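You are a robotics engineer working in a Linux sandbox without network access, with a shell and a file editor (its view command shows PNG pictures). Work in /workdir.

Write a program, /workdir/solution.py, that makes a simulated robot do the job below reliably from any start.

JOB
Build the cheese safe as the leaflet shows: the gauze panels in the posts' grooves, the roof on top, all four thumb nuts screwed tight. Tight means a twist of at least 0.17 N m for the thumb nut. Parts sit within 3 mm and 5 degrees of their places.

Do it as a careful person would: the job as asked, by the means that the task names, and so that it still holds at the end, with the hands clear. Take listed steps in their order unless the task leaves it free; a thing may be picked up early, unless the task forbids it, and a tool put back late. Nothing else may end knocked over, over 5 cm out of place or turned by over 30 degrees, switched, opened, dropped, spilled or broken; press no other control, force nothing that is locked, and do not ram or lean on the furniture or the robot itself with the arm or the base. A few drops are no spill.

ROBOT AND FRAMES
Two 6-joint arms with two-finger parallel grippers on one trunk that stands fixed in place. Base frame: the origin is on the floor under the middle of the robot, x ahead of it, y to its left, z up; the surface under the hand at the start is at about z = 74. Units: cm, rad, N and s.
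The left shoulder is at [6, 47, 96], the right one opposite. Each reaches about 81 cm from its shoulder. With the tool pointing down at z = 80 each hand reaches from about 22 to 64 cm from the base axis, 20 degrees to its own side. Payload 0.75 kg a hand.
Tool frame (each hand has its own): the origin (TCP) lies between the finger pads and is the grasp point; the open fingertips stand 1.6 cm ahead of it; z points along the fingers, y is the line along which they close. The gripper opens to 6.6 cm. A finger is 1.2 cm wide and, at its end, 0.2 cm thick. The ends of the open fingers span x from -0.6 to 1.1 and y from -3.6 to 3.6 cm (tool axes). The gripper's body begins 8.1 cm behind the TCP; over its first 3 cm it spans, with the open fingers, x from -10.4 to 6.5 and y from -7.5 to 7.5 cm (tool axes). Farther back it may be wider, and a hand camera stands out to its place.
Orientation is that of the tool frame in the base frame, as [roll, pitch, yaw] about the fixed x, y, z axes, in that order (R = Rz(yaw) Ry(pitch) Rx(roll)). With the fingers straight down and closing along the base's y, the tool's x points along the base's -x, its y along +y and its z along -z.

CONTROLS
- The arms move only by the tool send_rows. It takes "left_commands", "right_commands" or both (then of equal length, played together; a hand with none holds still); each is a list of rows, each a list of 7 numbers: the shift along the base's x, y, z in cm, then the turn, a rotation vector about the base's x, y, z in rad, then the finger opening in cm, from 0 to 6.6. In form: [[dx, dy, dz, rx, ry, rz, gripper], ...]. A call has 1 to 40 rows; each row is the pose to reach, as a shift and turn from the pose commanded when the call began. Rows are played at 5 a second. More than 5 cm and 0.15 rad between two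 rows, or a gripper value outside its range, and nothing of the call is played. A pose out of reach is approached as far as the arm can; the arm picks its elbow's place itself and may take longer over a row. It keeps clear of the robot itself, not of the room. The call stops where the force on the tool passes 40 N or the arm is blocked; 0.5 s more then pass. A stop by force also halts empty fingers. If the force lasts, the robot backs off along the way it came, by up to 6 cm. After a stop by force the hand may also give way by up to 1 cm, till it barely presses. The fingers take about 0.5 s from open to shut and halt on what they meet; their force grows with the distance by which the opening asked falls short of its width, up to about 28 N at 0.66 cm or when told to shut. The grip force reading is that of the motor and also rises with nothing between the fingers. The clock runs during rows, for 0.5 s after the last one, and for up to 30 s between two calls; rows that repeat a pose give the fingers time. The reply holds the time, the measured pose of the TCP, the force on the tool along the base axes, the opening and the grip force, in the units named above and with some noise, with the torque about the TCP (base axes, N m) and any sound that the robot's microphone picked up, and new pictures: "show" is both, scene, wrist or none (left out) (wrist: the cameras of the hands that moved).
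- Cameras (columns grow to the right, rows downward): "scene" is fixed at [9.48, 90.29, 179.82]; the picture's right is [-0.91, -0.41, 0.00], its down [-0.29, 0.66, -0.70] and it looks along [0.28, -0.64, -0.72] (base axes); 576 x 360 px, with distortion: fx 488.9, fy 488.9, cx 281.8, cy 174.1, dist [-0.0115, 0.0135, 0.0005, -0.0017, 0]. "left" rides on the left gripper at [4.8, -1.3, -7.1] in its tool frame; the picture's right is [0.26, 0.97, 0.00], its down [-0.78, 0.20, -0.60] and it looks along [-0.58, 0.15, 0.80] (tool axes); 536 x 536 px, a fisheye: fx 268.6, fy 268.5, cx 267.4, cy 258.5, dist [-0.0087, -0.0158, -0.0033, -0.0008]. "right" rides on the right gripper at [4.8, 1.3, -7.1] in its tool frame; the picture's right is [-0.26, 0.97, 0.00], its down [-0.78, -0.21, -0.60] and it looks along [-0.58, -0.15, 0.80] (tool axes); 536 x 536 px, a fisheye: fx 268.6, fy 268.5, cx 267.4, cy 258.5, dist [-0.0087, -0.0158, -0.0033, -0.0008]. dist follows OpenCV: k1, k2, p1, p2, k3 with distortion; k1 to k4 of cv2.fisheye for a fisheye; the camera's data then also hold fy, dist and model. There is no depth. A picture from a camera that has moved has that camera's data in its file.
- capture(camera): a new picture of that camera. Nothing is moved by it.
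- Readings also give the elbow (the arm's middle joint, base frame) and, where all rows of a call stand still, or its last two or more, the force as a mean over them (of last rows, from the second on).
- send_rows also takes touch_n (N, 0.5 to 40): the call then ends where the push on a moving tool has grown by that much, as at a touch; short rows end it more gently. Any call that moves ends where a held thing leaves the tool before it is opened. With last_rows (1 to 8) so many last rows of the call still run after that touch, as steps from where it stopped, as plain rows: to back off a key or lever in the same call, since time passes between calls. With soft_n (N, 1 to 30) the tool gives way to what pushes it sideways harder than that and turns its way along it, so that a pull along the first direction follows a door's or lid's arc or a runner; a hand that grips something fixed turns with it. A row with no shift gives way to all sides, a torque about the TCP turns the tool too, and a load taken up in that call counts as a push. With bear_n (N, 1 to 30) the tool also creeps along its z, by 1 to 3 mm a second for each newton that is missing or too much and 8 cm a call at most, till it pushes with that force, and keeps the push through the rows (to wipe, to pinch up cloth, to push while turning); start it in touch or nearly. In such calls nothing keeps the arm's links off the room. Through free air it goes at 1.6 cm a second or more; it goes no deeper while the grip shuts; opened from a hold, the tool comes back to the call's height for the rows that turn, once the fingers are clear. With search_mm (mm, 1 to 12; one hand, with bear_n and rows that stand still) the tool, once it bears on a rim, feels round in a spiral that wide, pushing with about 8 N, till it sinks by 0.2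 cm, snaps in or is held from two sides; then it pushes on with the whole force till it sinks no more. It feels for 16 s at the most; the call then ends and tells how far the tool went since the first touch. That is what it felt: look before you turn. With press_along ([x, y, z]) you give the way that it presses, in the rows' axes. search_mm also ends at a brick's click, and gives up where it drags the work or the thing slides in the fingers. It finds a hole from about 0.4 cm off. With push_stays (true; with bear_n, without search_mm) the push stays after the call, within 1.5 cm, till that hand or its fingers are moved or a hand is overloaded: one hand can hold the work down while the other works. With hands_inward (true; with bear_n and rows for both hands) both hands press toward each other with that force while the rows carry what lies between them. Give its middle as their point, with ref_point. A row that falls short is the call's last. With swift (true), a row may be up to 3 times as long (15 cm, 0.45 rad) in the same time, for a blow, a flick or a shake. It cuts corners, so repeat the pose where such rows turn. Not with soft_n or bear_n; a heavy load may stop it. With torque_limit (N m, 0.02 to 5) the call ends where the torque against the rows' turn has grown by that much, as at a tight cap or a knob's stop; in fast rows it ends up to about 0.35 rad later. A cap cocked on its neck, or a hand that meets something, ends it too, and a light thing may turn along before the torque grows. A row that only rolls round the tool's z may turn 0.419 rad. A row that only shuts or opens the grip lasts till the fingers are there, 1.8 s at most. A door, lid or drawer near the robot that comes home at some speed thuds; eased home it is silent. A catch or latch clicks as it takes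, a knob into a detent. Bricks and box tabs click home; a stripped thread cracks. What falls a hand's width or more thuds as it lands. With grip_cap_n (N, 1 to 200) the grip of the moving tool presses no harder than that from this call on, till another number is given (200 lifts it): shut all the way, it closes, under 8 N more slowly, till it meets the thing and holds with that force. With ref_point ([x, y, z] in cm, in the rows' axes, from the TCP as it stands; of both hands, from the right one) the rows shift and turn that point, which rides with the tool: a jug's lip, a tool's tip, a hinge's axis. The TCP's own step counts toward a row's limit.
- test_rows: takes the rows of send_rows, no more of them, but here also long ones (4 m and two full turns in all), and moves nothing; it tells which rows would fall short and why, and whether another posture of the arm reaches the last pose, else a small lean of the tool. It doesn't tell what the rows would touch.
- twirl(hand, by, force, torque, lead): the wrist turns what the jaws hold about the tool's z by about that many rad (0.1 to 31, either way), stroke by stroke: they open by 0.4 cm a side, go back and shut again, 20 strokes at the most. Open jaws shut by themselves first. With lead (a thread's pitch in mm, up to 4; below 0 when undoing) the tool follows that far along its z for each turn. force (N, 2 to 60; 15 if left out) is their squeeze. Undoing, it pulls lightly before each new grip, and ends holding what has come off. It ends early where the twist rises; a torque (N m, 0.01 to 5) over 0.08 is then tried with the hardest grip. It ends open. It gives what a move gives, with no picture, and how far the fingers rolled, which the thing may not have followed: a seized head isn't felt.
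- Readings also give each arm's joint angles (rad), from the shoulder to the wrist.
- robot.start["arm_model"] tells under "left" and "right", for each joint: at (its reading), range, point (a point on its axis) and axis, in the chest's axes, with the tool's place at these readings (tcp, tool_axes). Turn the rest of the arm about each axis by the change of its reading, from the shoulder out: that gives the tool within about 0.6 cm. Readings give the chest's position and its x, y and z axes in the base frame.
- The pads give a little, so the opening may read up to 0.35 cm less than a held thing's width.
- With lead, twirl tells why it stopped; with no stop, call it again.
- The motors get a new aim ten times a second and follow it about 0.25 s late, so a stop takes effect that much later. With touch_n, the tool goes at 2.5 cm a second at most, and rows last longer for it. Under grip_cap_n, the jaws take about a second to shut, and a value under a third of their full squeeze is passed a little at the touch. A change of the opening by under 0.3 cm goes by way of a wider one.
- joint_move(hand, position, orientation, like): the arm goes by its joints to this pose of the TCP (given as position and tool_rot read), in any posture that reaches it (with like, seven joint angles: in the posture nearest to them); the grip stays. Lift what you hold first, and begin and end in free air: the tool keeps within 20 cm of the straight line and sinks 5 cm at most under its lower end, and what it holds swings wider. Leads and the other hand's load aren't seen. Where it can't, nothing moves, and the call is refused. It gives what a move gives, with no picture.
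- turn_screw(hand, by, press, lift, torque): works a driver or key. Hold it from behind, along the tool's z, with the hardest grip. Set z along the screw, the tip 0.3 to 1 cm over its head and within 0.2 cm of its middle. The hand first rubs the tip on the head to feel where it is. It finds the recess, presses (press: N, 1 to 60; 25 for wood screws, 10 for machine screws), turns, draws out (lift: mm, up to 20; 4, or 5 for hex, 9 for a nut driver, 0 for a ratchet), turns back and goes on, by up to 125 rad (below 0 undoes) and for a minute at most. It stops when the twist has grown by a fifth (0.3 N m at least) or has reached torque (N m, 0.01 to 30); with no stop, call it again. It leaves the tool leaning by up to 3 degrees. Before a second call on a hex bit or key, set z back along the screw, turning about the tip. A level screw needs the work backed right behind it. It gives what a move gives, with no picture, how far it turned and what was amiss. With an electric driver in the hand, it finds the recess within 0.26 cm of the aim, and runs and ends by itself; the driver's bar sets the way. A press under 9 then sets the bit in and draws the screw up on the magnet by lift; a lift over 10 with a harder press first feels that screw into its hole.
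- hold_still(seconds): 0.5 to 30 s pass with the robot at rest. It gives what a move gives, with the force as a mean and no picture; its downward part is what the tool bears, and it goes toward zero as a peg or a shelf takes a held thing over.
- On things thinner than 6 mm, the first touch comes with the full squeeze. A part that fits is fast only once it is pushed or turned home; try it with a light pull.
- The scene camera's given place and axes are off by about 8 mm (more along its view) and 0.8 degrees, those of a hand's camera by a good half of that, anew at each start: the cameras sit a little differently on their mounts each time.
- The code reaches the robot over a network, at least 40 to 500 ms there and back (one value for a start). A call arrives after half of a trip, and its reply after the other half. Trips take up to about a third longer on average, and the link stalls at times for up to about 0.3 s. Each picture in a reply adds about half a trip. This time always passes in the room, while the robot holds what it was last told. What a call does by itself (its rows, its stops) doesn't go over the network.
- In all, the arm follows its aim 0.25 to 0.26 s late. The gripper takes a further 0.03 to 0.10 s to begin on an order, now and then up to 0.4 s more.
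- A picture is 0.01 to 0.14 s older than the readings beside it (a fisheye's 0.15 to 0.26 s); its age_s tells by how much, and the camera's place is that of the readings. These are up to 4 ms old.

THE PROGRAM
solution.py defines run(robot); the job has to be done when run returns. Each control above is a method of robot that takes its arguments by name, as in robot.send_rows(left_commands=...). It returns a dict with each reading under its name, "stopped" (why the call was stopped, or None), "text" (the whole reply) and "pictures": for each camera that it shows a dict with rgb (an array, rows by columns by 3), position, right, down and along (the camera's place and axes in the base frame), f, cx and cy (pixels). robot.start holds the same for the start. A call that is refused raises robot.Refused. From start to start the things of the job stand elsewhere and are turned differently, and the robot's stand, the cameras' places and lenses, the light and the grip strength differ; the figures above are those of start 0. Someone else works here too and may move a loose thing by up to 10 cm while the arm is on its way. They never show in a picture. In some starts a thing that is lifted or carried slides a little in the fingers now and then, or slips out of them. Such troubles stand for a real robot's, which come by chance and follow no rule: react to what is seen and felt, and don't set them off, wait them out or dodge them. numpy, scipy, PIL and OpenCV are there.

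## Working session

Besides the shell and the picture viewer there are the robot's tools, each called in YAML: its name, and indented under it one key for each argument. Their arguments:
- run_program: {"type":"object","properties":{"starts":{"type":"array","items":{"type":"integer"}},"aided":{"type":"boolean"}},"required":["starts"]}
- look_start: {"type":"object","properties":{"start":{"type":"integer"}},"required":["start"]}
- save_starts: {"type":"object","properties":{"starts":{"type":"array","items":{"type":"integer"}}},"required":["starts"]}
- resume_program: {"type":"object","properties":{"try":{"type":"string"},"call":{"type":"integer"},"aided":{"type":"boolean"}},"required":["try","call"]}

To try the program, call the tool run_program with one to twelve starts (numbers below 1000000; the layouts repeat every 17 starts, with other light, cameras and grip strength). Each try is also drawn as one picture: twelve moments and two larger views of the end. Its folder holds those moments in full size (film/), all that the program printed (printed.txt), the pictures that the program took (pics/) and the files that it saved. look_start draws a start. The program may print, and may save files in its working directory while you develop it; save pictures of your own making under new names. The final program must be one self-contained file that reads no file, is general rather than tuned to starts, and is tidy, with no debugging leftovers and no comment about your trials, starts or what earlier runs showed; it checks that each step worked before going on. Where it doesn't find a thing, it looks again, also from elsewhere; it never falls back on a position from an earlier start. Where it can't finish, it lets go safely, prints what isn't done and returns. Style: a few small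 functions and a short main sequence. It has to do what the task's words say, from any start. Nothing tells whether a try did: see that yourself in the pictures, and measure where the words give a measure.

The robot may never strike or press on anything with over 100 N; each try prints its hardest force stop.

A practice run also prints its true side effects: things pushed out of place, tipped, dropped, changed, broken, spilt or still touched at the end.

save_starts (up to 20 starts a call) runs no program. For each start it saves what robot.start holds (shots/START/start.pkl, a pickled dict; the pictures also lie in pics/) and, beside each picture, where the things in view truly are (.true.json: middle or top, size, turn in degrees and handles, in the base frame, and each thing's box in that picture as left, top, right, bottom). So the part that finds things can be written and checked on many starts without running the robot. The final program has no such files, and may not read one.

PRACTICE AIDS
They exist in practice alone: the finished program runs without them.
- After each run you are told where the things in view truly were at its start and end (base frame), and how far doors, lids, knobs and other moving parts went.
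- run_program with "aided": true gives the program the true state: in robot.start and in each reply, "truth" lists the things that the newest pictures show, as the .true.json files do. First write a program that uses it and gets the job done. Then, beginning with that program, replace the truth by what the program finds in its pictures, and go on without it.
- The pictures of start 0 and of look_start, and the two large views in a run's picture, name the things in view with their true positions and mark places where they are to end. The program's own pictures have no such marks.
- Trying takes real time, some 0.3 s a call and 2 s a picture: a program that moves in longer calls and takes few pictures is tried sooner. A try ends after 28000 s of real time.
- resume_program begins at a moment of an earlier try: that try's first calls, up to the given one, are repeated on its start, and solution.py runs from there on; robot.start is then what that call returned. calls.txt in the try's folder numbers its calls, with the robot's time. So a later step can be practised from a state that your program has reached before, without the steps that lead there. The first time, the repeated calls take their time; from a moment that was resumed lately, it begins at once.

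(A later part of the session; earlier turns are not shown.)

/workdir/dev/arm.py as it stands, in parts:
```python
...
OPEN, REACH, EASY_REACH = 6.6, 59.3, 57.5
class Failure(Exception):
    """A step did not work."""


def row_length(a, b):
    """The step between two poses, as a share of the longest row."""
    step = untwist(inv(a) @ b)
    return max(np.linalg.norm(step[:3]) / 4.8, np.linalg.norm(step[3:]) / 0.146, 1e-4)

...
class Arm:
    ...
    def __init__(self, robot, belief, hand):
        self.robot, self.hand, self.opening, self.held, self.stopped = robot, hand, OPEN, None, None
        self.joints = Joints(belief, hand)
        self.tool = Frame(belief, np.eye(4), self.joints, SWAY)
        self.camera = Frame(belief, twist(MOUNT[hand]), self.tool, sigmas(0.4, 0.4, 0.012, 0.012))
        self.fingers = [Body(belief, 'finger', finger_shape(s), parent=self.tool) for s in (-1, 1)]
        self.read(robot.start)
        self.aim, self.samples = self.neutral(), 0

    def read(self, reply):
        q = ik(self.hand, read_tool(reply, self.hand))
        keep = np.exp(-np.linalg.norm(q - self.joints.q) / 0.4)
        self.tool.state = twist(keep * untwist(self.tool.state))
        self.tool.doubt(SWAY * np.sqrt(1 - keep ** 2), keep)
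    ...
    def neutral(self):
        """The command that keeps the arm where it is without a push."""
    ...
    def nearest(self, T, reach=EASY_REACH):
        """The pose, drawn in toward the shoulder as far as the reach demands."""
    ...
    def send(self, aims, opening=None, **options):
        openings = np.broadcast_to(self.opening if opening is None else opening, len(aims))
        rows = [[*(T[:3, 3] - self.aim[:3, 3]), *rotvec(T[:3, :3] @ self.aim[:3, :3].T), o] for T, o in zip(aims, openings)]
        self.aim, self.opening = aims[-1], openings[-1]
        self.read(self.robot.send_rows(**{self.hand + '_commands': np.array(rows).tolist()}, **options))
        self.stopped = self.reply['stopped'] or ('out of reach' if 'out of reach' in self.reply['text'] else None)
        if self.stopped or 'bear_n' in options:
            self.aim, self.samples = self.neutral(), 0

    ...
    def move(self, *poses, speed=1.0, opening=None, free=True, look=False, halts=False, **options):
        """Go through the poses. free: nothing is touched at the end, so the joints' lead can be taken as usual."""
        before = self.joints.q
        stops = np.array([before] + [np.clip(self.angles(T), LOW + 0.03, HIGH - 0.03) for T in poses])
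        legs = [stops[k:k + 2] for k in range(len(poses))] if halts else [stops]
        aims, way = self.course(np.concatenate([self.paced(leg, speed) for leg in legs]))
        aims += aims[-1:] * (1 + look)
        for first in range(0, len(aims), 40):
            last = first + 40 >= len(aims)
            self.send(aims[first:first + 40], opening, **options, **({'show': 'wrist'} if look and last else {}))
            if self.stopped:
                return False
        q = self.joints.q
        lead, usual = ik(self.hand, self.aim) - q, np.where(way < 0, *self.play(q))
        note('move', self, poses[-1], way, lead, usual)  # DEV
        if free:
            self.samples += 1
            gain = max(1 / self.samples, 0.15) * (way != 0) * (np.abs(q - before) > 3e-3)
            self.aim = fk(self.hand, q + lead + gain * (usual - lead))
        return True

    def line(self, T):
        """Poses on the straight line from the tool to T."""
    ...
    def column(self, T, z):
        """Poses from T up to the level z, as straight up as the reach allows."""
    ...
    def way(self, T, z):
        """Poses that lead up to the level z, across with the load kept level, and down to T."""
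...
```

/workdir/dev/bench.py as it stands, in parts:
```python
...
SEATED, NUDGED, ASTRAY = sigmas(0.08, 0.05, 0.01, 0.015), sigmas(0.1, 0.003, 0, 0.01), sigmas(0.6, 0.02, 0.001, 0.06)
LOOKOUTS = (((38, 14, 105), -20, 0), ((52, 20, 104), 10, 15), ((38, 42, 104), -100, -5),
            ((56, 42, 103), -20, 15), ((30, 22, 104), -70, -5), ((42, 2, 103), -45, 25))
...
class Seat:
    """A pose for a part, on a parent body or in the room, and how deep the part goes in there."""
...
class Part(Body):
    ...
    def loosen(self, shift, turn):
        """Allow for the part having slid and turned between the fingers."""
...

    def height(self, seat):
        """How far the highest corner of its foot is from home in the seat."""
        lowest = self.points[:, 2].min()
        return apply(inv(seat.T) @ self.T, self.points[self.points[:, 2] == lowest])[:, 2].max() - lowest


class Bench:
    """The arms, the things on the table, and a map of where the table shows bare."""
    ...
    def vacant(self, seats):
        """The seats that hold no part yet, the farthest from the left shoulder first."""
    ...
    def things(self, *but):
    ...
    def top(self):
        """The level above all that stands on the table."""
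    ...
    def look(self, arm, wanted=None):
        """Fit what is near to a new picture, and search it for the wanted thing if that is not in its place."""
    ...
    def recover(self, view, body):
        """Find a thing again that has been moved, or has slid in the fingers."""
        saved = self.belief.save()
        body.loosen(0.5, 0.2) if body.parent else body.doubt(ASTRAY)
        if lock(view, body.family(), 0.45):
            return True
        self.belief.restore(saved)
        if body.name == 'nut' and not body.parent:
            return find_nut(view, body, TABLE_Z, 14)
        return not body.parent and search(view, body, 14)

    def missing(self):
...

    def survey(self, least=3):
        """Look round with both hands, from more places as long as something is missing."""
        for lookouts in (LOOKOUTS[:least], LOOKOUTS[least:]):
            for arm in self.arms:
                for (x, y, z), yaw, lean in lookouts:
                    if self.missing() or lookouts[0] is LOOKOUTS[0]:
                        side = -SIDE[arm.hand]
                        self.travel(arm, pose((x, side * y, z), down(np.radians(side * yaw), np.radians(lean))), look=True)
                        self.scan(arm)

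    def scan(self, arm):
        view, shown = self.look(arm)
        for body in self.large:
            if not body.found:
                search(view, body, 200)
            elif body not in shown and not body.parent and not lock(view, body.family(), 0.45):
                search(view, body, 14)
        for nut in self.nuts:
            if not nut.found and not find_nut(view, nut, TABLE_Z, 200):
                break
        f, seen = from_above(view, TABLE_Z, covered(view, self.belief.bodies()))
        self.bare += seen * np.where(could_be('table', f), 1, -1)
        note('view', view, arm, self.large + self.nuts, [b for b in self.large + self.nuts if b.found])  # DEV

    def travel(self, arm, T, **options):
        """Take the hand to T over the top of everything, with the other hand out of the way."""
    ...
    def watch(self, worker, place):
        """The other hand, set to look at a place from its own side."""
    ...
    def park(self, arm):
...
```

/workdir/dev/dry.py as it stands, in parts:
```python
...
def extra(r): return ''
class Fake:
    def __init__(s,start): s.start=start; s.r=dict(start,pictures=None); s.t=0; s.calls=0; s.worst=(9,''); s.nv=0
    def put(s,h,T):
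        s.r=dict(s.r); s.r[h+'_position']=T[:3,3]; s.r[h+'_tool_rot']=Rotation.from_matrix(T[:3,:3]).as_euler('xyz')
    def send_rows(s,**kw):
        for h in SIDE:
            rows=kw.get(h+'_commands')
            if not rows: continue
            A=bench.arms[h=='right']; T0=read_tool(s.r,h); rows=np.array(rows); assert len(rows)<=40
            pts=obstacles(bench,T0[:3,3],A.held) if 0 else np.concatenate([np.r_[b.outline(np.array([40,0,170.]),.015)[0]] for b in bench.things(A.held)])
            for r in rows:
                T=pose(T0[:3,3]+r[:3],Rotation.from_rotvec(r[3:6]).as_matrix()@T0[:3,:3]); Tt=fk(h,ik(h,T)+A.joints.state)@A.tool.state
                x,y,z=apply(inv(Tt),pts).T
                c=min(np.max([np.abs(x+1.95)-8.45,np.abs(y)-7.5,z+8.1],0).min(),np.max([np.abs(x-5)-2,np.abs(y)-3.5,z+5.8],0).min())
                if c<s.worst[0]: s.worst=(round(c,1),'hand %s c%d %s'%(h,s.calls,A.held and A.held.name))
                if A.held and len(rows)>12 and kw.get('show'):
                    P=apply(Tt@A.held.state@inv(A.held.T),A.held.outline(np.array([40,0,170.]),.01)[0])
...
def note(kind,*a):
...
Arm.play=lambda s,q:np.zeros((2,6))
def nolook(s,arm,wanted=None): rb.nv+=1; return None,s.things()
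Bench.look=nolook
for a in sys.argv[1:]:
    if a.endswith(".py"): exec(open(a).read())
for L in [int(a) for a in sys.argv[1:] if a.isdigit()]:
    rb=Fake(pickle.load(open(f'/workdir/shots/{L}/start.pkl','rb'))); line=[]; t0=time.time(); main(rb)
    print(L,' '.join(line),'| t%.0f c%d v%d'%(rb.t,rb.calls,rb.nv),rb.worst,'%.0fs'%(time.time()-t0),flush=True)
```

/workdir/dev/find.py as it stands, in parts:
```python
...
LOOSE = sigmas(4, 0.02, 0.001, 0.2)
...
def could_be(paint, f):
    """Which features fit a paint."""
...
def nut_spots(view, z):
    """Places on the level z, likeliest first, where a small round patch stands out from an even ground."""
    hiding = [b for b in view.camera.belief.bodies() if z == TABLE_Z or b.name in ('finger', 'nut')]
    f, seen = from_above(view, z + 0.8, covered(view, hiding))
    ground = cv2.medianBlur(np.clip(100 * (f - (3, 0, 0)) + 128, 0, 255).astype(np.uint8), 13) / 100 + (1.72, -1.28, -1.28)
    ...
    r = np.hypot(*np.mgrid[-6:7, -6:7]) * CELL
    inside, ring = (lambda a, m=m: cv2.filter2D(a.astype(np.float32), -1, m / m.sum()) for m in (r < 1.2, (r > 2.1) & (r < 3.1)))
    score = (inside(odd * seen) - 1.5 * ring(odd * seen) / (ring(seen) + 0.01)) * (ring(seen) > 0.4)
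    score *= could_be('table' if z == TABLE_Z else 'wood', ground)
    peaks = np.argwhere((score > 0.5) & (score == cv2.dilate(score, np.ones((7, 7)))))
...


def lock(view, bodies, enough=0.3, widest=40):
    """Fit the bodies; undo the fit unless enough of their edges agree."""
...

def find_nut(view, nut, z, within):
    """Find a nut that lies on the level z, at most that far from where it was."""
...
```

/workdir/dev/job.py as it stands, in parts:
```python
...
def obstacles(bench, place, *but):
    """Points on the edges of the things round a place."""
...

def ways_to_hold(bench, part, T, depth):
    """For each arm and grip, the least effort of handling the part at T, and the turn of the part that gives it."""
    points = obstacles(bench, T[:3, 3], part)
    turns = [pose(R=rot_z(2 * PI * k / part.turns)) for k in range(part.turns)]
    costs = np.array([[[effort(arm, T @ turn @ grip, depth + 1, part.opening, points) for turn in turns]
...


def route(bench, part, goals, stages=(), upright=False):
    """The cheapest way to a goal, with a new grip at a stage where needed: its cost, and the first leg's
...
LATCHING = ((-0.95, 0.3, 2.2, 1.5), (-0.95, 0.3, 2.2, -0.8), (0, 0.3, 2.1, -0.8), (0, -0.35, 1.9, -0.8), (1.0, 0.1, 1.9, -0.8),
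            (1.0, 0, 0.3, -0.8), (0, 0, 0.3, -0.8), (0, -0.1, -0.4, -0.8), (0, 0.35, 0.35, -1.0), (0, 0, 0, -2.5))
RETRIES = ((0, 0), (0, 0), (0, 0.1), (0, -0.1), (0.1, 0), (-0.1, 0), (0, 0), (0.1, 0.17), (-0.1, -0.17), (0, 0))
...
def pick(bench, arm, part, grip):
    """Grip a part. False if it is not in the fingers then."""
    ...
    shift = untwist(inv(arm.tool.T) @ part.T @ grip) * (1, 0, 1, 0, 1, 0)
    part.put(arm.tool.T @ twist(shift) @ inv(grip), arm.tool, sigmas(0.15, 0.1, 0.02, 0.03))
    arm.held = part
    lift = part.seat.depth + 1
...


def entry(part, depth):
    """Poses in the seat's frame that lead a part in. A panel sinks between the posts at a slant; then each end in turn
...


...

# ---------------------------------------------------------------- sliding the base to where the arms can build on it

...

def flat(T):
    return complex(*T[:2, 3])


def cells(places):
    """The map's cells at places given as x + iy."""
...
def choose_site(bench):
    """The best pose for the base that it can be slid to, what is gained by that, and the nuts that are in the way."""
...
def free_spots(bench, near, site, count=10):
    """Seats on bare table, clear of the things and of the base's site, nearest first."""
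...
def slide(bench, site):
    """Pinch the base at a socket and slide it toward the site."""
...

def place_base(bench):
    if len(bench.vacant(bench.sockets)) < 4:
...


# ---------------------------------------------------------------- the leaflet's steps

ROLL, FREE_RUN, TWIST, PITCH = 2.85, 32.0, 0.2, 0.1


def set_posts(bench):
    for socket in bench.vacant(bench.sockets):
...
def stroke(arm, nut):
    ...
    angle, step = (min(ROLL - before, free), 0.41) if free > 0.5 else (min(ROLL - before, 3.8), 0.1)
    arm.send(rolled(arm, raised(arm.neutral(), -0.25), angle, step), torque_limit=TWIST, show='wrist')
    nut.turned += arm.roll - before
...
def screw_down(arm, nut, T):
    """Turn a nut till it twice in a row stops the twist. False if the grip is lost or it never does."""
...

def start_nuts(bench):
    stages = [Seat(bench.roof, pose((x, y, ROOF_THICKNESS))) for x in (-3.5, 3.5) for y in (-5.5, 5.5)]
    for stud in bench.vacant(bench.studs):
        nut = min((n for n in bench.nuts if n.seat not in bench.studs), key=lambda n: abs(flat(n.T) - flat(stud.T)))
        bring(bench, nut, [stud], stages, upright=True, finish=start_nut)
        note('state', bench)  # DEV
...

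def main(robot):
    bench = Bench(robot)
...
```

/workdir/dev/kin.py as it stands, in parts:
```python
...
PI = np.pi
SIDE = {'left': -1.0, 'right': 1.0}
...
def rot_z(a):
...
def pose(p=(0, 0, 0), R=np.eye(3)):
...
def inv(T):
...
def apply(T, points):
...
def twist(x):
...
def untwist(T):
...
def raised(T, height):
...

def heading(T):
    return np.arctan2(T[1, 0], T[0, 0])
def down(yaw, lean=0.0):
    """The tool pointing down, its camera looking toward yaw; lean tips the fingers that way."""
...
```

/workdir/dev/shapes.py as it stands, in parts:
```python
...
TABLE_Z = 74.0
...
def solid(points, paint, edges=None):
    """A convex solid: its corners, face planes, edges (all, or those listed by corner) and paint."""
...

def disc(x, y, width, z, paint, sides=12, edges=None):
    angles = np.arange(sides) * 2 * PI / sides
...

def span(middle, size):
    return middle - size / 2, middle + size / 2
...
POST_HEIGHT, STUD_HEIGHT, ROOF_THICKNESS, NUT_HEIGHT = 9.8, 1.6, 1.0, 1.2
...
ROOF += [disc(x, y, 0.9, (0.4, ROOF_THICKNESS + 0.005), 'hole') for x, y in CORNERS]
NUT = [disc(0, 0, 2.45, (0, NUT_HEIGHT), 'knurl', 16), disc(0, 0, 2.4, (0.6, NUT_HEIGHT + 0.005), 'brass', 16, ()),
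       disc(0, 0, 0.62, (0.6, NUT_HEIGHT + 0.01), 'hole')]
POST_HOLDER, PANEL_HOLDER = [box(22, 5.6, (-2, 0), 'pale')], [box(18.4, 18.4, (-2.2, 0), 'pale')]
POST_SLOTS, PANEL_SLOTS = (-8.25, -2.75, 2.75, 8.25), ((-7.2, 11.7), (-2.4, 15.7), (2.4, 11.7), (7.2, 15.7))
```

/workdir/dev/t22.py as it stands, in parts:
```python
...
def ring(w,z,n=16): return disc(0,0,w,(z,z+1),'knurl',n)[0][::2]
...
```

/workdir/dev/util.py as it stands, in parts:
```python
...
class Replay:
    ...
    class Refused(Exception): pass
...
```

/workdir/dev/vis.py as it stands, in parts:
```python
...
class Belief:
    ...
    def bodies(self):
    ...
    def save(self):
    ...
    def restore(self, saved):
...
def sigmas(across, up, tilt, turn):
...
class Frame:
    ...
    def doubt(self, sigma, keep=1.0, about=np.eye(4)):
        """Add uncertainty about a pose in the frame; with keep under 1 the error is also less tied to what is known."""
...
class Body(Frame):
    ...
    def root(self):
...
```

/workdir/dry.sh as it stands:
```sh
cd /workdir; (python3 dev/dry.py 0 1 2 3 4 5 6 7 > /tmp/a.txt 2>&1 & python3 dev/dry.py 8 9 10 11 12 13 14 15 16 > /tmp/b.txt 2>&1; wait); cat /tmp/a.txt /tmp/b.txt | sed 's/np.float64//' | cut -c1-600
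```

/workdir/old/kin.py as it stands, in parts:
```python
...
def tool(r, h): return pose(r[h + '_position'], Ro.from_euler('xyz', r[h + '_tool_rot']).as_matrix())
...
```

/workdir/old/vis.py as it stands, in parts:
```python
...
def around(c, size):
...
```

```bash
cd /workdir; python3 - <<'E'
p='dev/shapes.py'; s=open(p).read()
a=s.index('def disc('); b=s.index('def span(')
s=s[:a]+'''def ring(x, y, z, width, sides):
    r = width / 2 * (1 + (PI / sides) ** 2 / 3)
    return [(x + r * np.cos(a), y + r * np.sin(a), z) for a in np.arange(sides) * 2 * PI / sides]


def disc(x, y, width, z, paint, sides=12):
    return solid(ring(x, y, z[0], width, sides) + ring(x, y, z[1], width, sides), paint)


'''+s[b:]
a=s.index('NUT = [disc'); b=s.index('POST_HOLDER, PANEL')
s=s[:a]+'''NUT = [solid(ring(0, 0, 0, 2.38, 16) + ring(0, 0, 1.07, 2.38, 16) + ring(0, 0, NUT_HEIGHT, 2.18, 16), 'knurl'),
       disc(0, 0, 2.2, (1.1, NUT_HEIGHT + 0.005), 'brass', 16), disc(0, 0, 0.62, (0.6, NUT_HEIGHT + 0.01), 'hole')]
'''+s[b:]
open(p,'w').write(s)

p='dev/find.py'; s=open(p).read()
s=s.replace("inside, ring = (","inside, around = (").replace("1.5 * ring(odd * seen) / (ring(seen) + 0.01)) * (ring(seen) > 0.4)","1.5 * around(odd * seen) / (around(seen) + 0.01)) * (around(seen) > 0.4)")
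s=s.replace("    hiding = [b for b in view.camera.belief.bodies() if z == TABLE_Z or b.name in ('finger', 'nut')]\n",
"    on_table = z < TABLE_Z + 0.5\n    hiding = [b for b in view.camera.belief.bodies() if on_table or b.name in ('finger', 'nut')]\n")
s=s.replace("could_be('table' if z == TABLE_Z else 'wood', ground)","could_be('table' if on_table else 'wood', ground)")
a=s.index('def find_nut(')
s=s[:a]+'''def find_nut(view, nut, near, within):
    """Find a nut that lies on the level of a place, at most that far from it."""
    saved, nut.found = nut.belief.save(), False
    for likeness, T in nut_spots(view, near[2])[:6]:
        if np.linalg.norm(T[:3, 3] - near) < within:
            nut.put(T, None, LOOSE * (1, 1, 1, 1, 1, 0))
            if lock(view, [nut], 1.25 - likeness, 8):
                return True
    nut.belief.restore(saved)
    return False
'''
open(p,'w').write(s)

p='dev/arm.py'; s=open(p).read()
s=s.replace('''    """A step did not work."""

''','''    """A step did not work."""


class Slipped(Failure):
    """The part has left the fingers."""

''')
s=s.replace('''            self.aim, self.samples = self.neutral(), 0

    def paced''','''            self.aim, self.samples = self.neutral(), 0
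        if self.held and abs(self.gap - self.held.width) > 0.35:
            part, self.held = self.held, None
            raise Slipped('the %s slipped out of the fingers' % part.name)

    def paced''')
s=s.replace("if self.stopped or 'bear_n' in options:","if self.stopped:")
open(p,'w').write(s)

p='dev/bench.py'; s=open(p).read()
s=s.replace("return find_nut(view, body, TABLE_Z, 14)","return find_nut(view, body, body.T[:3, 3], 14)")
a=s.index('    def survey('); b=s.index('    def scan(')
s=s[:a]+'''    def survey(self, least=0):
        """Look round with both hands from at least so many places, and from more as long as something is missing."""
        stops = [(arm, *lookout) for half in (LOOKOUTS[:3], LOOKOUTS[3:]) for arm in self.arms for lookout in half]
        for k, (arm, (x, y, z), yaw, lean) in enumerate(stops):
            if k < least or self.missing():
                side = -SIDE[arm.hand]
                self.travel(arm, pose((x, side * y, z), down(np.radians(side * yaw), np.radians(lean))), look=True)
                self.scan(arm)

'''+s[b:]
s=s.replace('''        for nut in self.nuts:
            if not nut.found and not find_nut(view, nut, TABLE_Z, 200):
                break
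''','''        levels = [(np.array([40, 0, TABLE_Z]), 200)] + [(apply(self.roof.T, (0, 0, ROOF_THICKNESS)), 14)] * bool(self.roof.parent)
        for nut in self.nuts:
            if not nut.found and not any(find_nut(view, nut, *level) for level in levels):
                break
''')
s=s.replace('''    def height(self, seat):''','''    def lose(self):
        """Forget where the part is."""
        self.seat = Seat(None, pose(np.r_[self.T[:2, 3], TABLE_Z]))
        self.state, self.parent, self.found = self.seat.state, None, False

    def height(self, seat):''')
open(p,'w').write(s)

p='dev/job.py'; s=open(p).read()
s=s.replace('''def ways_to_hold(bench, part, T, depth):''','''def ways_to_hold(bench, part, T, depth, more=np.zeros((0, 3))):''')
s=s.replace("    points = obstacles(bench, T[:3, 3], part)\n    turns","    points = np.r_[obstacles(bench, T[:3, 3], part), more]\n    turns")
a=s.index('def entry('); b=s.index('# ---------------------------------------------------------------- sliding')
s=s[:a]+'''def entry(bench, part, seat):
    """Poses in the seat's frame that lead a part in. A panel sinks between the posts at a slant; then each end in turn
    tips its post back a little and sweeps across it, so that the groove drops over the edge."""
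    if seat not in bench.grooves:
        return [pose((0, 0, seat.depth + z)) for z in (1.6, 0.7, -0.9 if seat.depth else -0.15)]
    return [pose((x, -(first + second) / 2, seat.depth + z), rot_z((second - first) / np.ptp(part.points[:, 0])))
            for x, first, second, z in LATCHING]


def post_lean(bench, arm, groove):
    """How far the tops of the posts beside a panel are out of place, as the other hand sees them."""
    posts = sorted(bench.posts, key=lambda post: abs(flat(post.T) - flat(groove.T)))[:2]
    for post in posts:
        post.doubt(sigmas(0, 0, 0.05, 0.02))
    bench.look(bench.watch(arm, groove.T[:3, 3]), bench.base)
    lean = max(np.hypot(*apply(inv(post.seat.T) @ post.T, (0, 0, POST_HEIGHT))[:2]) for post in posts)
    note('say', 'post lean', lean, ['%.2f/%d' % (p.score, p.count) for p in posts])  # DEV
    for post in posts:
        post.put(post.seat.T, bench.base, SEATED)
    return lean


def lower(bench, arm, seat, turn):
    """Line the held part up over its seat, see that it enters, and push it home."""
    part, steps = arm.held, entry(bench, arm.held, seat)

    def goal(step):
        return seat.T @ step @ turn @ inv(part.state)

    def miss():
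        return abs(flat(part.T) - flat(seat.T))

    def observe(slid, turned):
        part.loosen(slid, turned)
        bench.look(arm, seat.parent)
        if part is bench.roof:
            bench.look(bench.watch(arm, seat.T[:3, 3]), seat.parent)
        note('say', 'at', part.name, untwist(inv(seat.T) @ part.T @ inv(turn)), part.height(seat), 'in hand', inv(part.state)[:3, 3], 'lean %.0f' % np.degrees(np.arccos(-part.state[2, 2])), '%.2f' % part.score, arm.gap, arm.reply[arm.hand + '_contact_force'])  # DEV

    def sinks(path, speed, halts=False):
        arm.move(*map(goal, path), speed=speed, free=False, look=True, halts=halts)
        observe(0.05, 0.06)
        return part.height(seat) < max(path[-1][2, 3] + 0.55, 0.35) and miss() < (0.22 if seat in bench.studs else 1)

    def enters(shift, doubt):
        if seat in bench.grooves:
            return sinks([shift @ step for step in steps], 0.4, True) and post_lean(bench, arm, seat) < doubt
        return sinks([shift @ step for step in steps], 0.15)

    for attempt, (x, y) in enumerate(RETRIES):
        if miss() > 3:
            bench.travel(arm, arm.nearest(goal(steps[0]), REACH - 0.5), look=True)
        else:
            arm.move(raised(arm.tool.T, (seat.T @ steps[0] - part.T)[2, 3]), goal(steps[0]), speed=0.5, look=True, halts=True)
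        observe(0.25, 0.04)
        if miss() < 3 and enters(pose((x, y, 0)), 0.27 + 0.08 * attempt):
            if not seat.depth or sinks([pose((0, 0, z)) for z in np.linspace(steps[-1][2, 3], -0.35, 5)[1:]], 0.35):
                return
        if seat.parent:
            seat.parent.root.doubt(NUDGED)
    raise Failure('the %s does not go into its place' % part.name)


def release(bench, arm, seat, turn):
    """Let go of the held part in its seat, rise, and see that it is there."""
    part, arm.held = arm.held, None
    arm.grip(part.opening)
    part.put(seat.T @ turn, seat.parent, SEATED if seat.depth else sigmas(0.12, 0.02, 0.001, 0))
    part.seat = seat
    part.root.doubt(NUDGED)
    for rise in (6, 6):
        arm.move(*arm.column(arm.tool.T, arm.tool.T[2, 3] + rise), speed=0.6, look=True)
        bench.look(arm, part)
        note('say', 'placed', untwist(inv(seat.T @ turn) @ part.T), part.score, part.count)  # DEV
        if part.score > 0.17:
            return
    raise Slipped('the %s is not where it was put' % part.name)


def retrieve(bench, arm, part, seats):
    """Find a part that has fallen: at one of the seats, or lying about."""
    part.lose()
    near = [seat for seat in seats if abs(flat(seat.T) - flat(part.T)) < 4]
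    bench.travel(arm, arm.column(arm.tool.T, bench.top() + 12)[-1], opening=OPEN, look=True)
    view = bench.look(arm)[0]
    for seat in near:
        part.put(raised(seat.T, min(seat.depth / 2, 0.8)), seat.parent, sigmas(0.5, 0.7, 0.05, 0.06) if seat.depth else ASTRAY)
        if lock(view, [part], 0.45):
            part.seat = seat
            return
        part.lose()
    bench.scan(arm)
    bench.survey()
    if not part.found:
        raise Failure('the %s fell and cannot be found' % part.name)


def bring(bench, part, goals, stages=(), upright=False, finish=release):
    """Move a part to one of the goals, and finish there."""
    for _ in range(9):
        cost, arm, grip, seat, turn = route(bench, part, goals, stages, upright)
        note('say', 'route', part.name, cost, arm.hand, 'lean', np.degrees(np.arccos(-grip[2, 2])), seat.T[:3, 3], seat in goals)  # DEV
        if cost > 100:
            raise Failure('the %s cannot be reached' % part.name)
        origin = Seat(part.parent, part.state, part.seat.depth)
        try:
            if pick(bench, arm, part, grip):
                lower(bench, arm, seat, turn)
                if seat in goals:
                    return finish(bench, arm, seat, turn)
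                release(bench, arm, seat, turn)
        except Slipped:
            note('say', 'SLIPPED')  # DEV
            retrieve(bench, arm, part, (origin, Seat(seat.parent, seat.state @ turn, seat.depth)))
    raise Failure('the %s could not be moved' % part.name)


'''+s[b:]
s=s.replace('''def flat(T):
    return complex(*T[:2, 3])


''','')
s=s.replace('''    part.put(arm.tool.T @ twist(shift) @ inv(grip), arm.tool, sigmas(0.15, 0.1, 0.02, 0.03))
''','''    part.seat = Seat(part.parent, part.state, part.seat.depth)
    part.put(arm.tool.T @ twist(shift) @ inv(grip), arm.tool, sigmas(0.15, 0.1, 0.02, 0.03))
''')
s=s.replace("        origin = Seat(part.parent, part.state, part.seat.depth)\n","")
s=s.replace("retrieve(bench, arm, part, (origin, Seat(","retrieve(bench, arm, part, (part.seat, Seat(")
a=s.index('def place_base('); b=s.index('# ---------------------------------------------------------------- the leaflet')
s=s[:a]+'''def hemmed_in(bench, nut):
    """Whether the finished safe would keep the hands from a nut."""
    safe = apply(bench.base.T, np.mgrid[-10.7:10.7:12j, -8.7:8.7:10j, 0:11:7j].reshape(3, -1).T)
    return ways_to_hold(bench, nut, nut.T, 0, safe)[0].min() > ways_to_hold(bench, nut, nut.T, 0)[0].min() + 30


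def place_base(bench):
    """Slide the base within reach if it is not, and take the nuts out of its way."""
    if len(bench.vacant(bench.sockets)) < 4:  # DEV
        return  # DEV
    for _ in range(10):
        site, gain, in_way = choose_site(bench)
        if gain <= 4:
            site, in_way = bench.base.T, [nut for nut in bench.nuts if nut.found and hemmed_in(bench, nut)]
        if in_way:
            bring(bench, in_way[0], free_spots(bench, in_way[0], site))
        elif gain > 4:
            slide(bench, site)
        else:
            return
    raise Failure('the base could not be brought within reach')


'''+s[b:]
a=s.index('def main(')
s=s[:a]+'''def let_go(bench):
    """Put back what a hand still holds, or else set it down where it is, and take both hands away."""
    for arm in sorted(bench.arms, key=lambda arm: not arm.held):
        try:
            if arm.held:
                lower(bench, arm, arm.held.seat, np.eye(4))
        except Failure:
            if arm.held:
                arm.move(*arm.line(raised(arm.tool.T, TABLE_Z - arm.held.T[2, 3])), speed=0.3, free=False, touch_n=15)
        if arm.held or arm.opening < 2:
            arm.held = None
            arm.grip(4)
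        bench.park(arm)


def main(robot):
    bench = Bench(robot)
    steps = [('finding the parts', find_parts), ('placing the base', place_base), ('the posts', set_posts), ('the panels', set_panels),
             ('the roof', set_roof), ('starting the nuts', start_nuts), ('tightening the nuts', tighten_nuts)]
    if note('resume', bench):  # DEV
        steps.pop(0)  # DEV
    try:
        while steps:
            steps[0][1](bench)
            steps.pop(0)
            note('state', bench)  # DEV
    except (Failure, robot.Refused) as reason:
        print('Stopped, as %s. Not done: %s.' % (reason, ', '.join(name for name, _ in steps)))
    let_go(bench)
'''
s=s.replace('''def set_posts(bench):''','''def find_parts(bench):
    bench.survey(6)
    if any(not body.found for body in bench.large):
        raise Failure('some things are not to be seen: ' + ', '.join(body.name for body in bench.missing()))


def set_posts(bench):''')
s=s.replace('''def start_nuts(bench):
''','''def start_nuts(bench):
    bench.survey()
    if bench.missing():
        raise Failure('a thumb nut is not to be seen')
''')
s=s.replace("torque_limit=TWIST, show='wrist')","torque_limit=TWIST, **SHOW)")
s=s.replace("ROLL, FREE_RUN, TWIST, PITCH = 2.85, 32.0, 0.2, 0.1\n","ROLL, FREE_RUN, TWIST, PITCH = 2.85, 32.0, 0.2, 0.1\nSHOW = {}  # DEV\n")
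open(p,'w').write(s)
p='dev/kin.py'; s=open(p).read()
s=s.replace("def heading(T):","def flat(T):\n    return complex(*T[:2, 3])\n\n\ndef heading(T):")
open(p,'w').write(s)
p='dev/dry.py'; s=open(p).read()
s=s.replace("def nolook(s,arm,wanted=None): rb.nv+=1; return None,s.things()","def nolook(s,arm,wanted=None):\n    rb.nv+=1\n    for b in s.things(): b.score=1\n    return None,s.things()\ndef screw_down(*a): return True\nSHOW={}")
s=s.replace("class Fake:\n","class Fake:\n    class Refused(Exception): pass\n")
open(p,'w').write(s)
E
bash dry.sh; cat dev/t14.py
```

```text
0 (39,14,78 c46 e30) slideL0.00:1 (39,14,78 c44 e30) poL12:4 poL12:4 poL24:5 poL36:9 paL0:1 paL0:1 paL0:1 paL0:1 roR40:23 nuR40*:50 nuL0:19 nuR30*:27 nuL0:7 nuR30*:29 nuL0:7 nuR30*:28 nuL0:7 | t561 c200 v95 ((1.1), 'hand right c106 None') 6s
1 (33,6,72 c10 e21) slideR0.00:0 (33,6,72 c9 e21) poL24:5 poL0:1 poL0:1 poL0:0 paL10:2 paL10:2 paL0:1 paL0:1 roR20:3 nuR0:7 nuR40*:42 nuL0:7 nuR15*:23 nuL0:7 nuR15*:24 nuL0:7 | t549 c193 v91 ((1.5), 'hand right c104 None') 8s
2 (31,7,-96 c13 e21) slideL0.00:0 (31,7,-96 c11 e21) poL12:2 poL0:1 poL0:1 poL0:1 paL10:2 paL0:1 paL0:1 paL0:1 roR20:3 nuR0:7 nuR0:7 nuR0*:23 nuL0:7 nuR0*:23 nuL0:7 | t509 c181 v87 ((1.8), 'hand left c4 None') 6s
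3 (34,6,74 c22 e26) slideR0.00:0 (34,6,74 c21 e26) poL24:5 poL0:1 poL0:1 poL0:0 paL10:3 paL10:2 paL0:1 paL0:1 roR20:3 nuR15*:31 nuR0:14 nuR0:13 nuR15*:23 nuL0:7 nuR15*:23 nuL0:7 | t531 c191 v91 ((1.7), 'hand left c66 None') 7s
4 (34,7,-105 c18 e25) slideL0.00:0 (34,7,-105 c17 e25) poL12:16 poL12:5 poL12:4 poL24:4 paL10:2 paL10:2 paL0:1 paL0:1 roR20:3 nuR30*:40 nuR0:19 nuR40*:44 nuL0:7 nuR30*:31 nuL0:7 nuR15*:23 nuL0:7 | t561 c200 v95 ((1.7), 'hand left c66 None') 7s
5 (34,5,82 c73 e26) slideR0.00:0 (34,5,82 c77 e26) poL24*:23 poR0:1 poL24*:23 poL0:1 poL36:18 poL36:29 paL20:7 paL10:2 paL0:1 paL0:1 roR20:3 nuR40*:42 nuR0:7 nuR30*:28 nuL0:7 nuR0*:22 nuL0:7 nuR0*:22 nuL0:7 | t607 c220 v105 ((0.8), 'hand left c53 post') 7s
6 (38,5,80 c232 e30) slideR0.00:1 (38,6,80 c142 e30) slideR0.00:0 (38,6,80 c142 e30) poL12*:21 poR12:2 poL36:15 poL24:7 poL36:9 paL20:7 paL10:9 paL0:1 paL0:1 roR30:7 nuR0:27 nuR0:23 nuR30*:28 nuL0:7 nuR30*:27 nuL0:7 | t563 c201 v95 ((1.0), 'hand left c72 None') 7s
7 (34,14,-91 c24 e26) nuR15:3 (34,14,-91 c24 e26) slideL0.00:0 (34,14,-91 c23 e26) poL0:1 poL0:1 poL12:3 poL12:1 paL0:1 paL0:1 paL0:1 paL0:1 roR40:11 nuR30*:28 nuL0:7 nuR30*:29 nuL0:7 nuL15*:27 nuL0:7 nuR30*:27 nuL0:7 | t583 c207 v99 ((1.8), 'hand right c109 None') 8s
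8 (33,7,-111 c11 e21) slideL0.00:1 (33,7,-111 c10 e21) poL24:5 poL0:1 poL0:1 poL0:0 paL10:2 paL10:2 paL0:1 paL0:1 roR20:3 nuR30*:38 nuR0:18 nuL30*:27 nuL0:7 nuL0:21 nuR30*:27 nuL0:7 | t535 c189 v91 ((1.7), 'hand left c53 None') 7s
9 (32,8,76 c16 e21) slideL0.00:1 (31,8,76 c13 e21) poL12:2 poL0:1 poL0:1 poL0:0 paL0:1 paL0:1 paL0:1 paL0:1 roR20:3 nuR30*:48 nuR0:25 nuR30*:28 nuL0:7 nuR30*:27 nuL0:7 nuR15*:23 nuL0:7 | t558 c201 v95 ((1.6), 'hand right c105 None') 6s
10 (34,7,74 c16 e24) slideL0.00:0 (34,7,74 c15 e24) poL12:14 poL12:2 poL12:4 poL24:4 paL10:2 paL10:2 paL0:1 paL0:1 roR20:3 nuR30*:36 nuR0:16 nuR0:7 nuR15*:25 nuL0:7 nuR40*:35 nuL0:7 | t524 c191 v91 ((1.6), 'hand right c106 None') 7s
Stopped, as the nut cannot be reached. Not done: placing the base, the posts, the panels, the roof, starting the nuts, tightening the nuts.
11 (31,9,64 c17 e21) slideR0.00:1 (31,9,64 c15 e21) nuR40:121 | t27 c9 v3 ((6.6), 'hand right c3 None') 3s
12 (34,6,75 c20 e26) slideL0.00:0 (34,6,75 c19 e26) poL24:11 poL0:1 poL0:2 poL12:1 paL10:3 paL10:2 paL0:1 paL0:1 roR20:3 nuR0:11 nuR0:7 nuR15*:23 nuL0:7 nuR40*:43 nuL0:7 | t512 c183 v87 ((0.9), 'hand left c10 None') 6s
13 (33,7,74 c11 e21) slideR0.00:0 (33,7,74 c9 e21) poL12:5 poL0:1 poL0:1 poL12:2 paL10:2 paL10:2 paL0:1 paL0:1 roR20:3 nuR0:7 nuR0:7 nuR15*:23 nuL0:7 nuR15*:23 nuL0:7 | t522 c184 v87 ((1.7), 'hand left c67 None') 5s
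14 (33,7,-108 c10 e21) slideR0.00:8 (33,7,-108 c9 e21) poL24:5 poL0:1 poL0:1 poL0:0 paL10:1 paL10:2 paL0:1 paL0:1 roR20:3 nuR30*:38 nuR0:16 nuR0:7 nuL30*:34 nuL0:7 nuR15*:23 nuL0:7 | t523 c191 v91 ((1.3), 'hand left c136 nut') 6s
15 (38,6,77 c110 e30) slideR0.00:1 (38,6,77 c109 e30) poL24*:23 poR12:1 poL24*:23 poL0:1 poL24:7 poL24:7 paL20:6 paL10:10 paL0:1 paL0:1 roR20:6 nuR0:18 nuR0:7 nuR15*:23 nuL0:7 nuR15*:23 nuL0:7 | t563 c202 v97 ((1.0), 'hand left c74 None') 7s
16 (33,13,91 c24 e26) slideL0.00:0 (33,13,91 c22 e26) poL0:1 poL0:1 poL0:0 poL12:2 paL0:1 paL0:1 paL0:1 paL0:1 roR40:11 nuR30*:28 nuL0:7 nuR30*:32 nuL0:7 nuR30*:27 nuL0:7 nuR40*:36 nuL0:7 | t562 c199 v95 ((1.8), 'hand right c100 None') 7s
exec(open('/workdir/dev/util.py').read())
def note(k,*a):
    if k=='search': print('    search',a[0].name,'%.2f'%a[1],np.round(a[2],2))
ims=[]
for s in map(int,sys.argv[1:]):
    C=logged(f'01[23]_start{s}'); B=Belief(); rb=Replay(C[0]['reply']); arms={h:Arm(rb,B,h) for h in SIDE}
    tr={t['name']:t for c in C for t in c['reply'].get('truth') or []}; tn=np.array([t['centre'] for t in truth(s) if 'nut' in t['name']])
    base=Body(B,'cheese safe base',BASE,pose((0,0,76))); roof=Body(B,'cheese safe roof',ROOF,pose((0,0,74))); ph=Body(B,'post holder',POST_HOLDER,pose((0,0,76),rot_z(-PI/2))); nh=Body(B,'panel holder',PANEL_HOLDER,pose((0,0,76.2),rot_z(-PI/2)))
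    posts=[Body(B,'post',POST,pose((x,0,0)),ph,sigmas(.05,.02,.01,.02)) for x in POST_SLOTS]
    pan=[Body(B,'panel',panel_shape(l),pose((0,y,-1.7)),nh,sigmas(.1,.02,.02,.005)) for y,l in PANEL_SLOTS]
    nuts=[Body(B,'nut',NUT) for _ in range(8)]
    for k,c in enumerate([c for c in C if c['reply'].get('pictures')]):
        if k%4==3: continue
        for h,p in c['reply']['pictures'].items():
            A=arms[h]; A.read(c['reply']); v=View(p,A.camera); t0=time.time(); out=[]
            lock(v,A.fingers)
            for b in sorted((base,nh,roof,ph),key=lambda b:not b.found):
                ok=b.found and lock(v,b.family(),.45) or search(v,b,15 if b.found else 200)
                out.append('%s:%d %.2f/%d'%(b.name[-6:],ok,b.score,b.count))
            for n in nuts:
                if n.found: ok=lock(v,[n],.3); out.append('n%d %.2f/%d'%(ok,n.score,n.count))
            for sc,T in nut_spots(v,TABLE_Z):
                n=[n for n in nuts if not n.found][0]; n.put(T,None,sigmas(4,.02,.001,0)); ok=lock(v,[n],.5,8); n.found=ok
                out.append('NEW(%.2f %.0f,%.0f d%.1f) %.2f/%d'%(sc,T[0,3],T[1,3],np.linalg.norm(tn[:,:2]-T[:2,3],axis=1).min(),n.score,n.count))
            print(s,h[0],' '.join(out),'%.1fs'%(time.time()-t0)); ims.append(draw(v,1,(0,0,536,400)))
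    for b in (base,nh,roof,ph): t=tr[b.name]; print('  ',b.name,b.found,b.T[:2,3]-t['centre'][:2],round((np.degrees(heading(b.T))-t['yaw']+90)%360-90,1))
    print('  nuts',[float(round(np.linalg.norm(tn[:,:2]-n.T[:2,3],axis=1).min(),1)) for n in nuts if n.found])
save(ims[-6:],3)
```

```bash
cd /workdir; wc -l dev/*.py; cat build.sh; ls runs
```

```text
   167 dev/arm.py
   161 dev/bench.py
    77 dev/devhead.py
    52 dev/dry.py
    12 dev/exp10.py
    16 dev/exp11.py
    42 dev/exp2.py
    34 dev/exp3.py
    20 dev/exp4.py
    55 dev/exp5.py
    60 dev/exp6.py
    16 dev/exp7.py
    41 dev/exp7h.py
    14 dev/exp8.py
    31 dev/exp9.py
    41 dev/exp9h.py
    19 dev/exphead.py
   129 dev/find.py
   507 dev/job.py
   103 dev/kin.py
    11 dev/mksurvey.py
    18 dev/mont.py
     8 dev/raw.py
    71 dev/shapes.py
    17 dev/t1.py
    10 dev/t10.py
    14 dev/t11.py
    10 dev/t12.py
    13 dev/t13.py
    28 dev/t14.py
     8 dev/t15.py
    24 dev/t16.py
    29 dev/t17.py
    12 dev/t18.py
    10 dev/t19.py
    21 dev/t2.py
    25 dev/t20.py
    10 dev/t21.py
    23 dev/t22.py
    24 dev/t3.py
    18 dev/t4.py
    31 dev/t5.py
    44 dev/t6.py
    20 dev/t7.py
    10 dev/t8.py
    32 dev/t9.py
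    38 dev/util.py
   292 dev/vis.py
    27 dev/vis0.py
     8 dev/x1.py
    52 dev/x2.py
    65 dev/x3.py
    42 dev/x4.py
  2662 total
#!/bin/bash
# ./build.sh [extra files]  -> dev build of solution.py
cd /workdir/dev; for f in kin.py shapes.py vis.py find.py arm.py bench.py job.py devhead.py "$@"; do cat $f; echo; done > ../solution.py; python3 -m py_compile ../solution.py
002_start0
003_start1
003_start2
004_start3
005_start19
006_start19
007_start9
008_start9
009_start9
010_start9
011_start7
012_start34
012_start35
012_start36
012_start37
012_start38
012_start39
012_start40
012_start41
012_start42
013_start43
013_start44
013_start45
013_start46
013_start47
013_start48
013_start49
013_start50
014_start52
015_start52
016_start52
017_start52
018_start52
019_start26
020_start60
021_start60
022_start60
```

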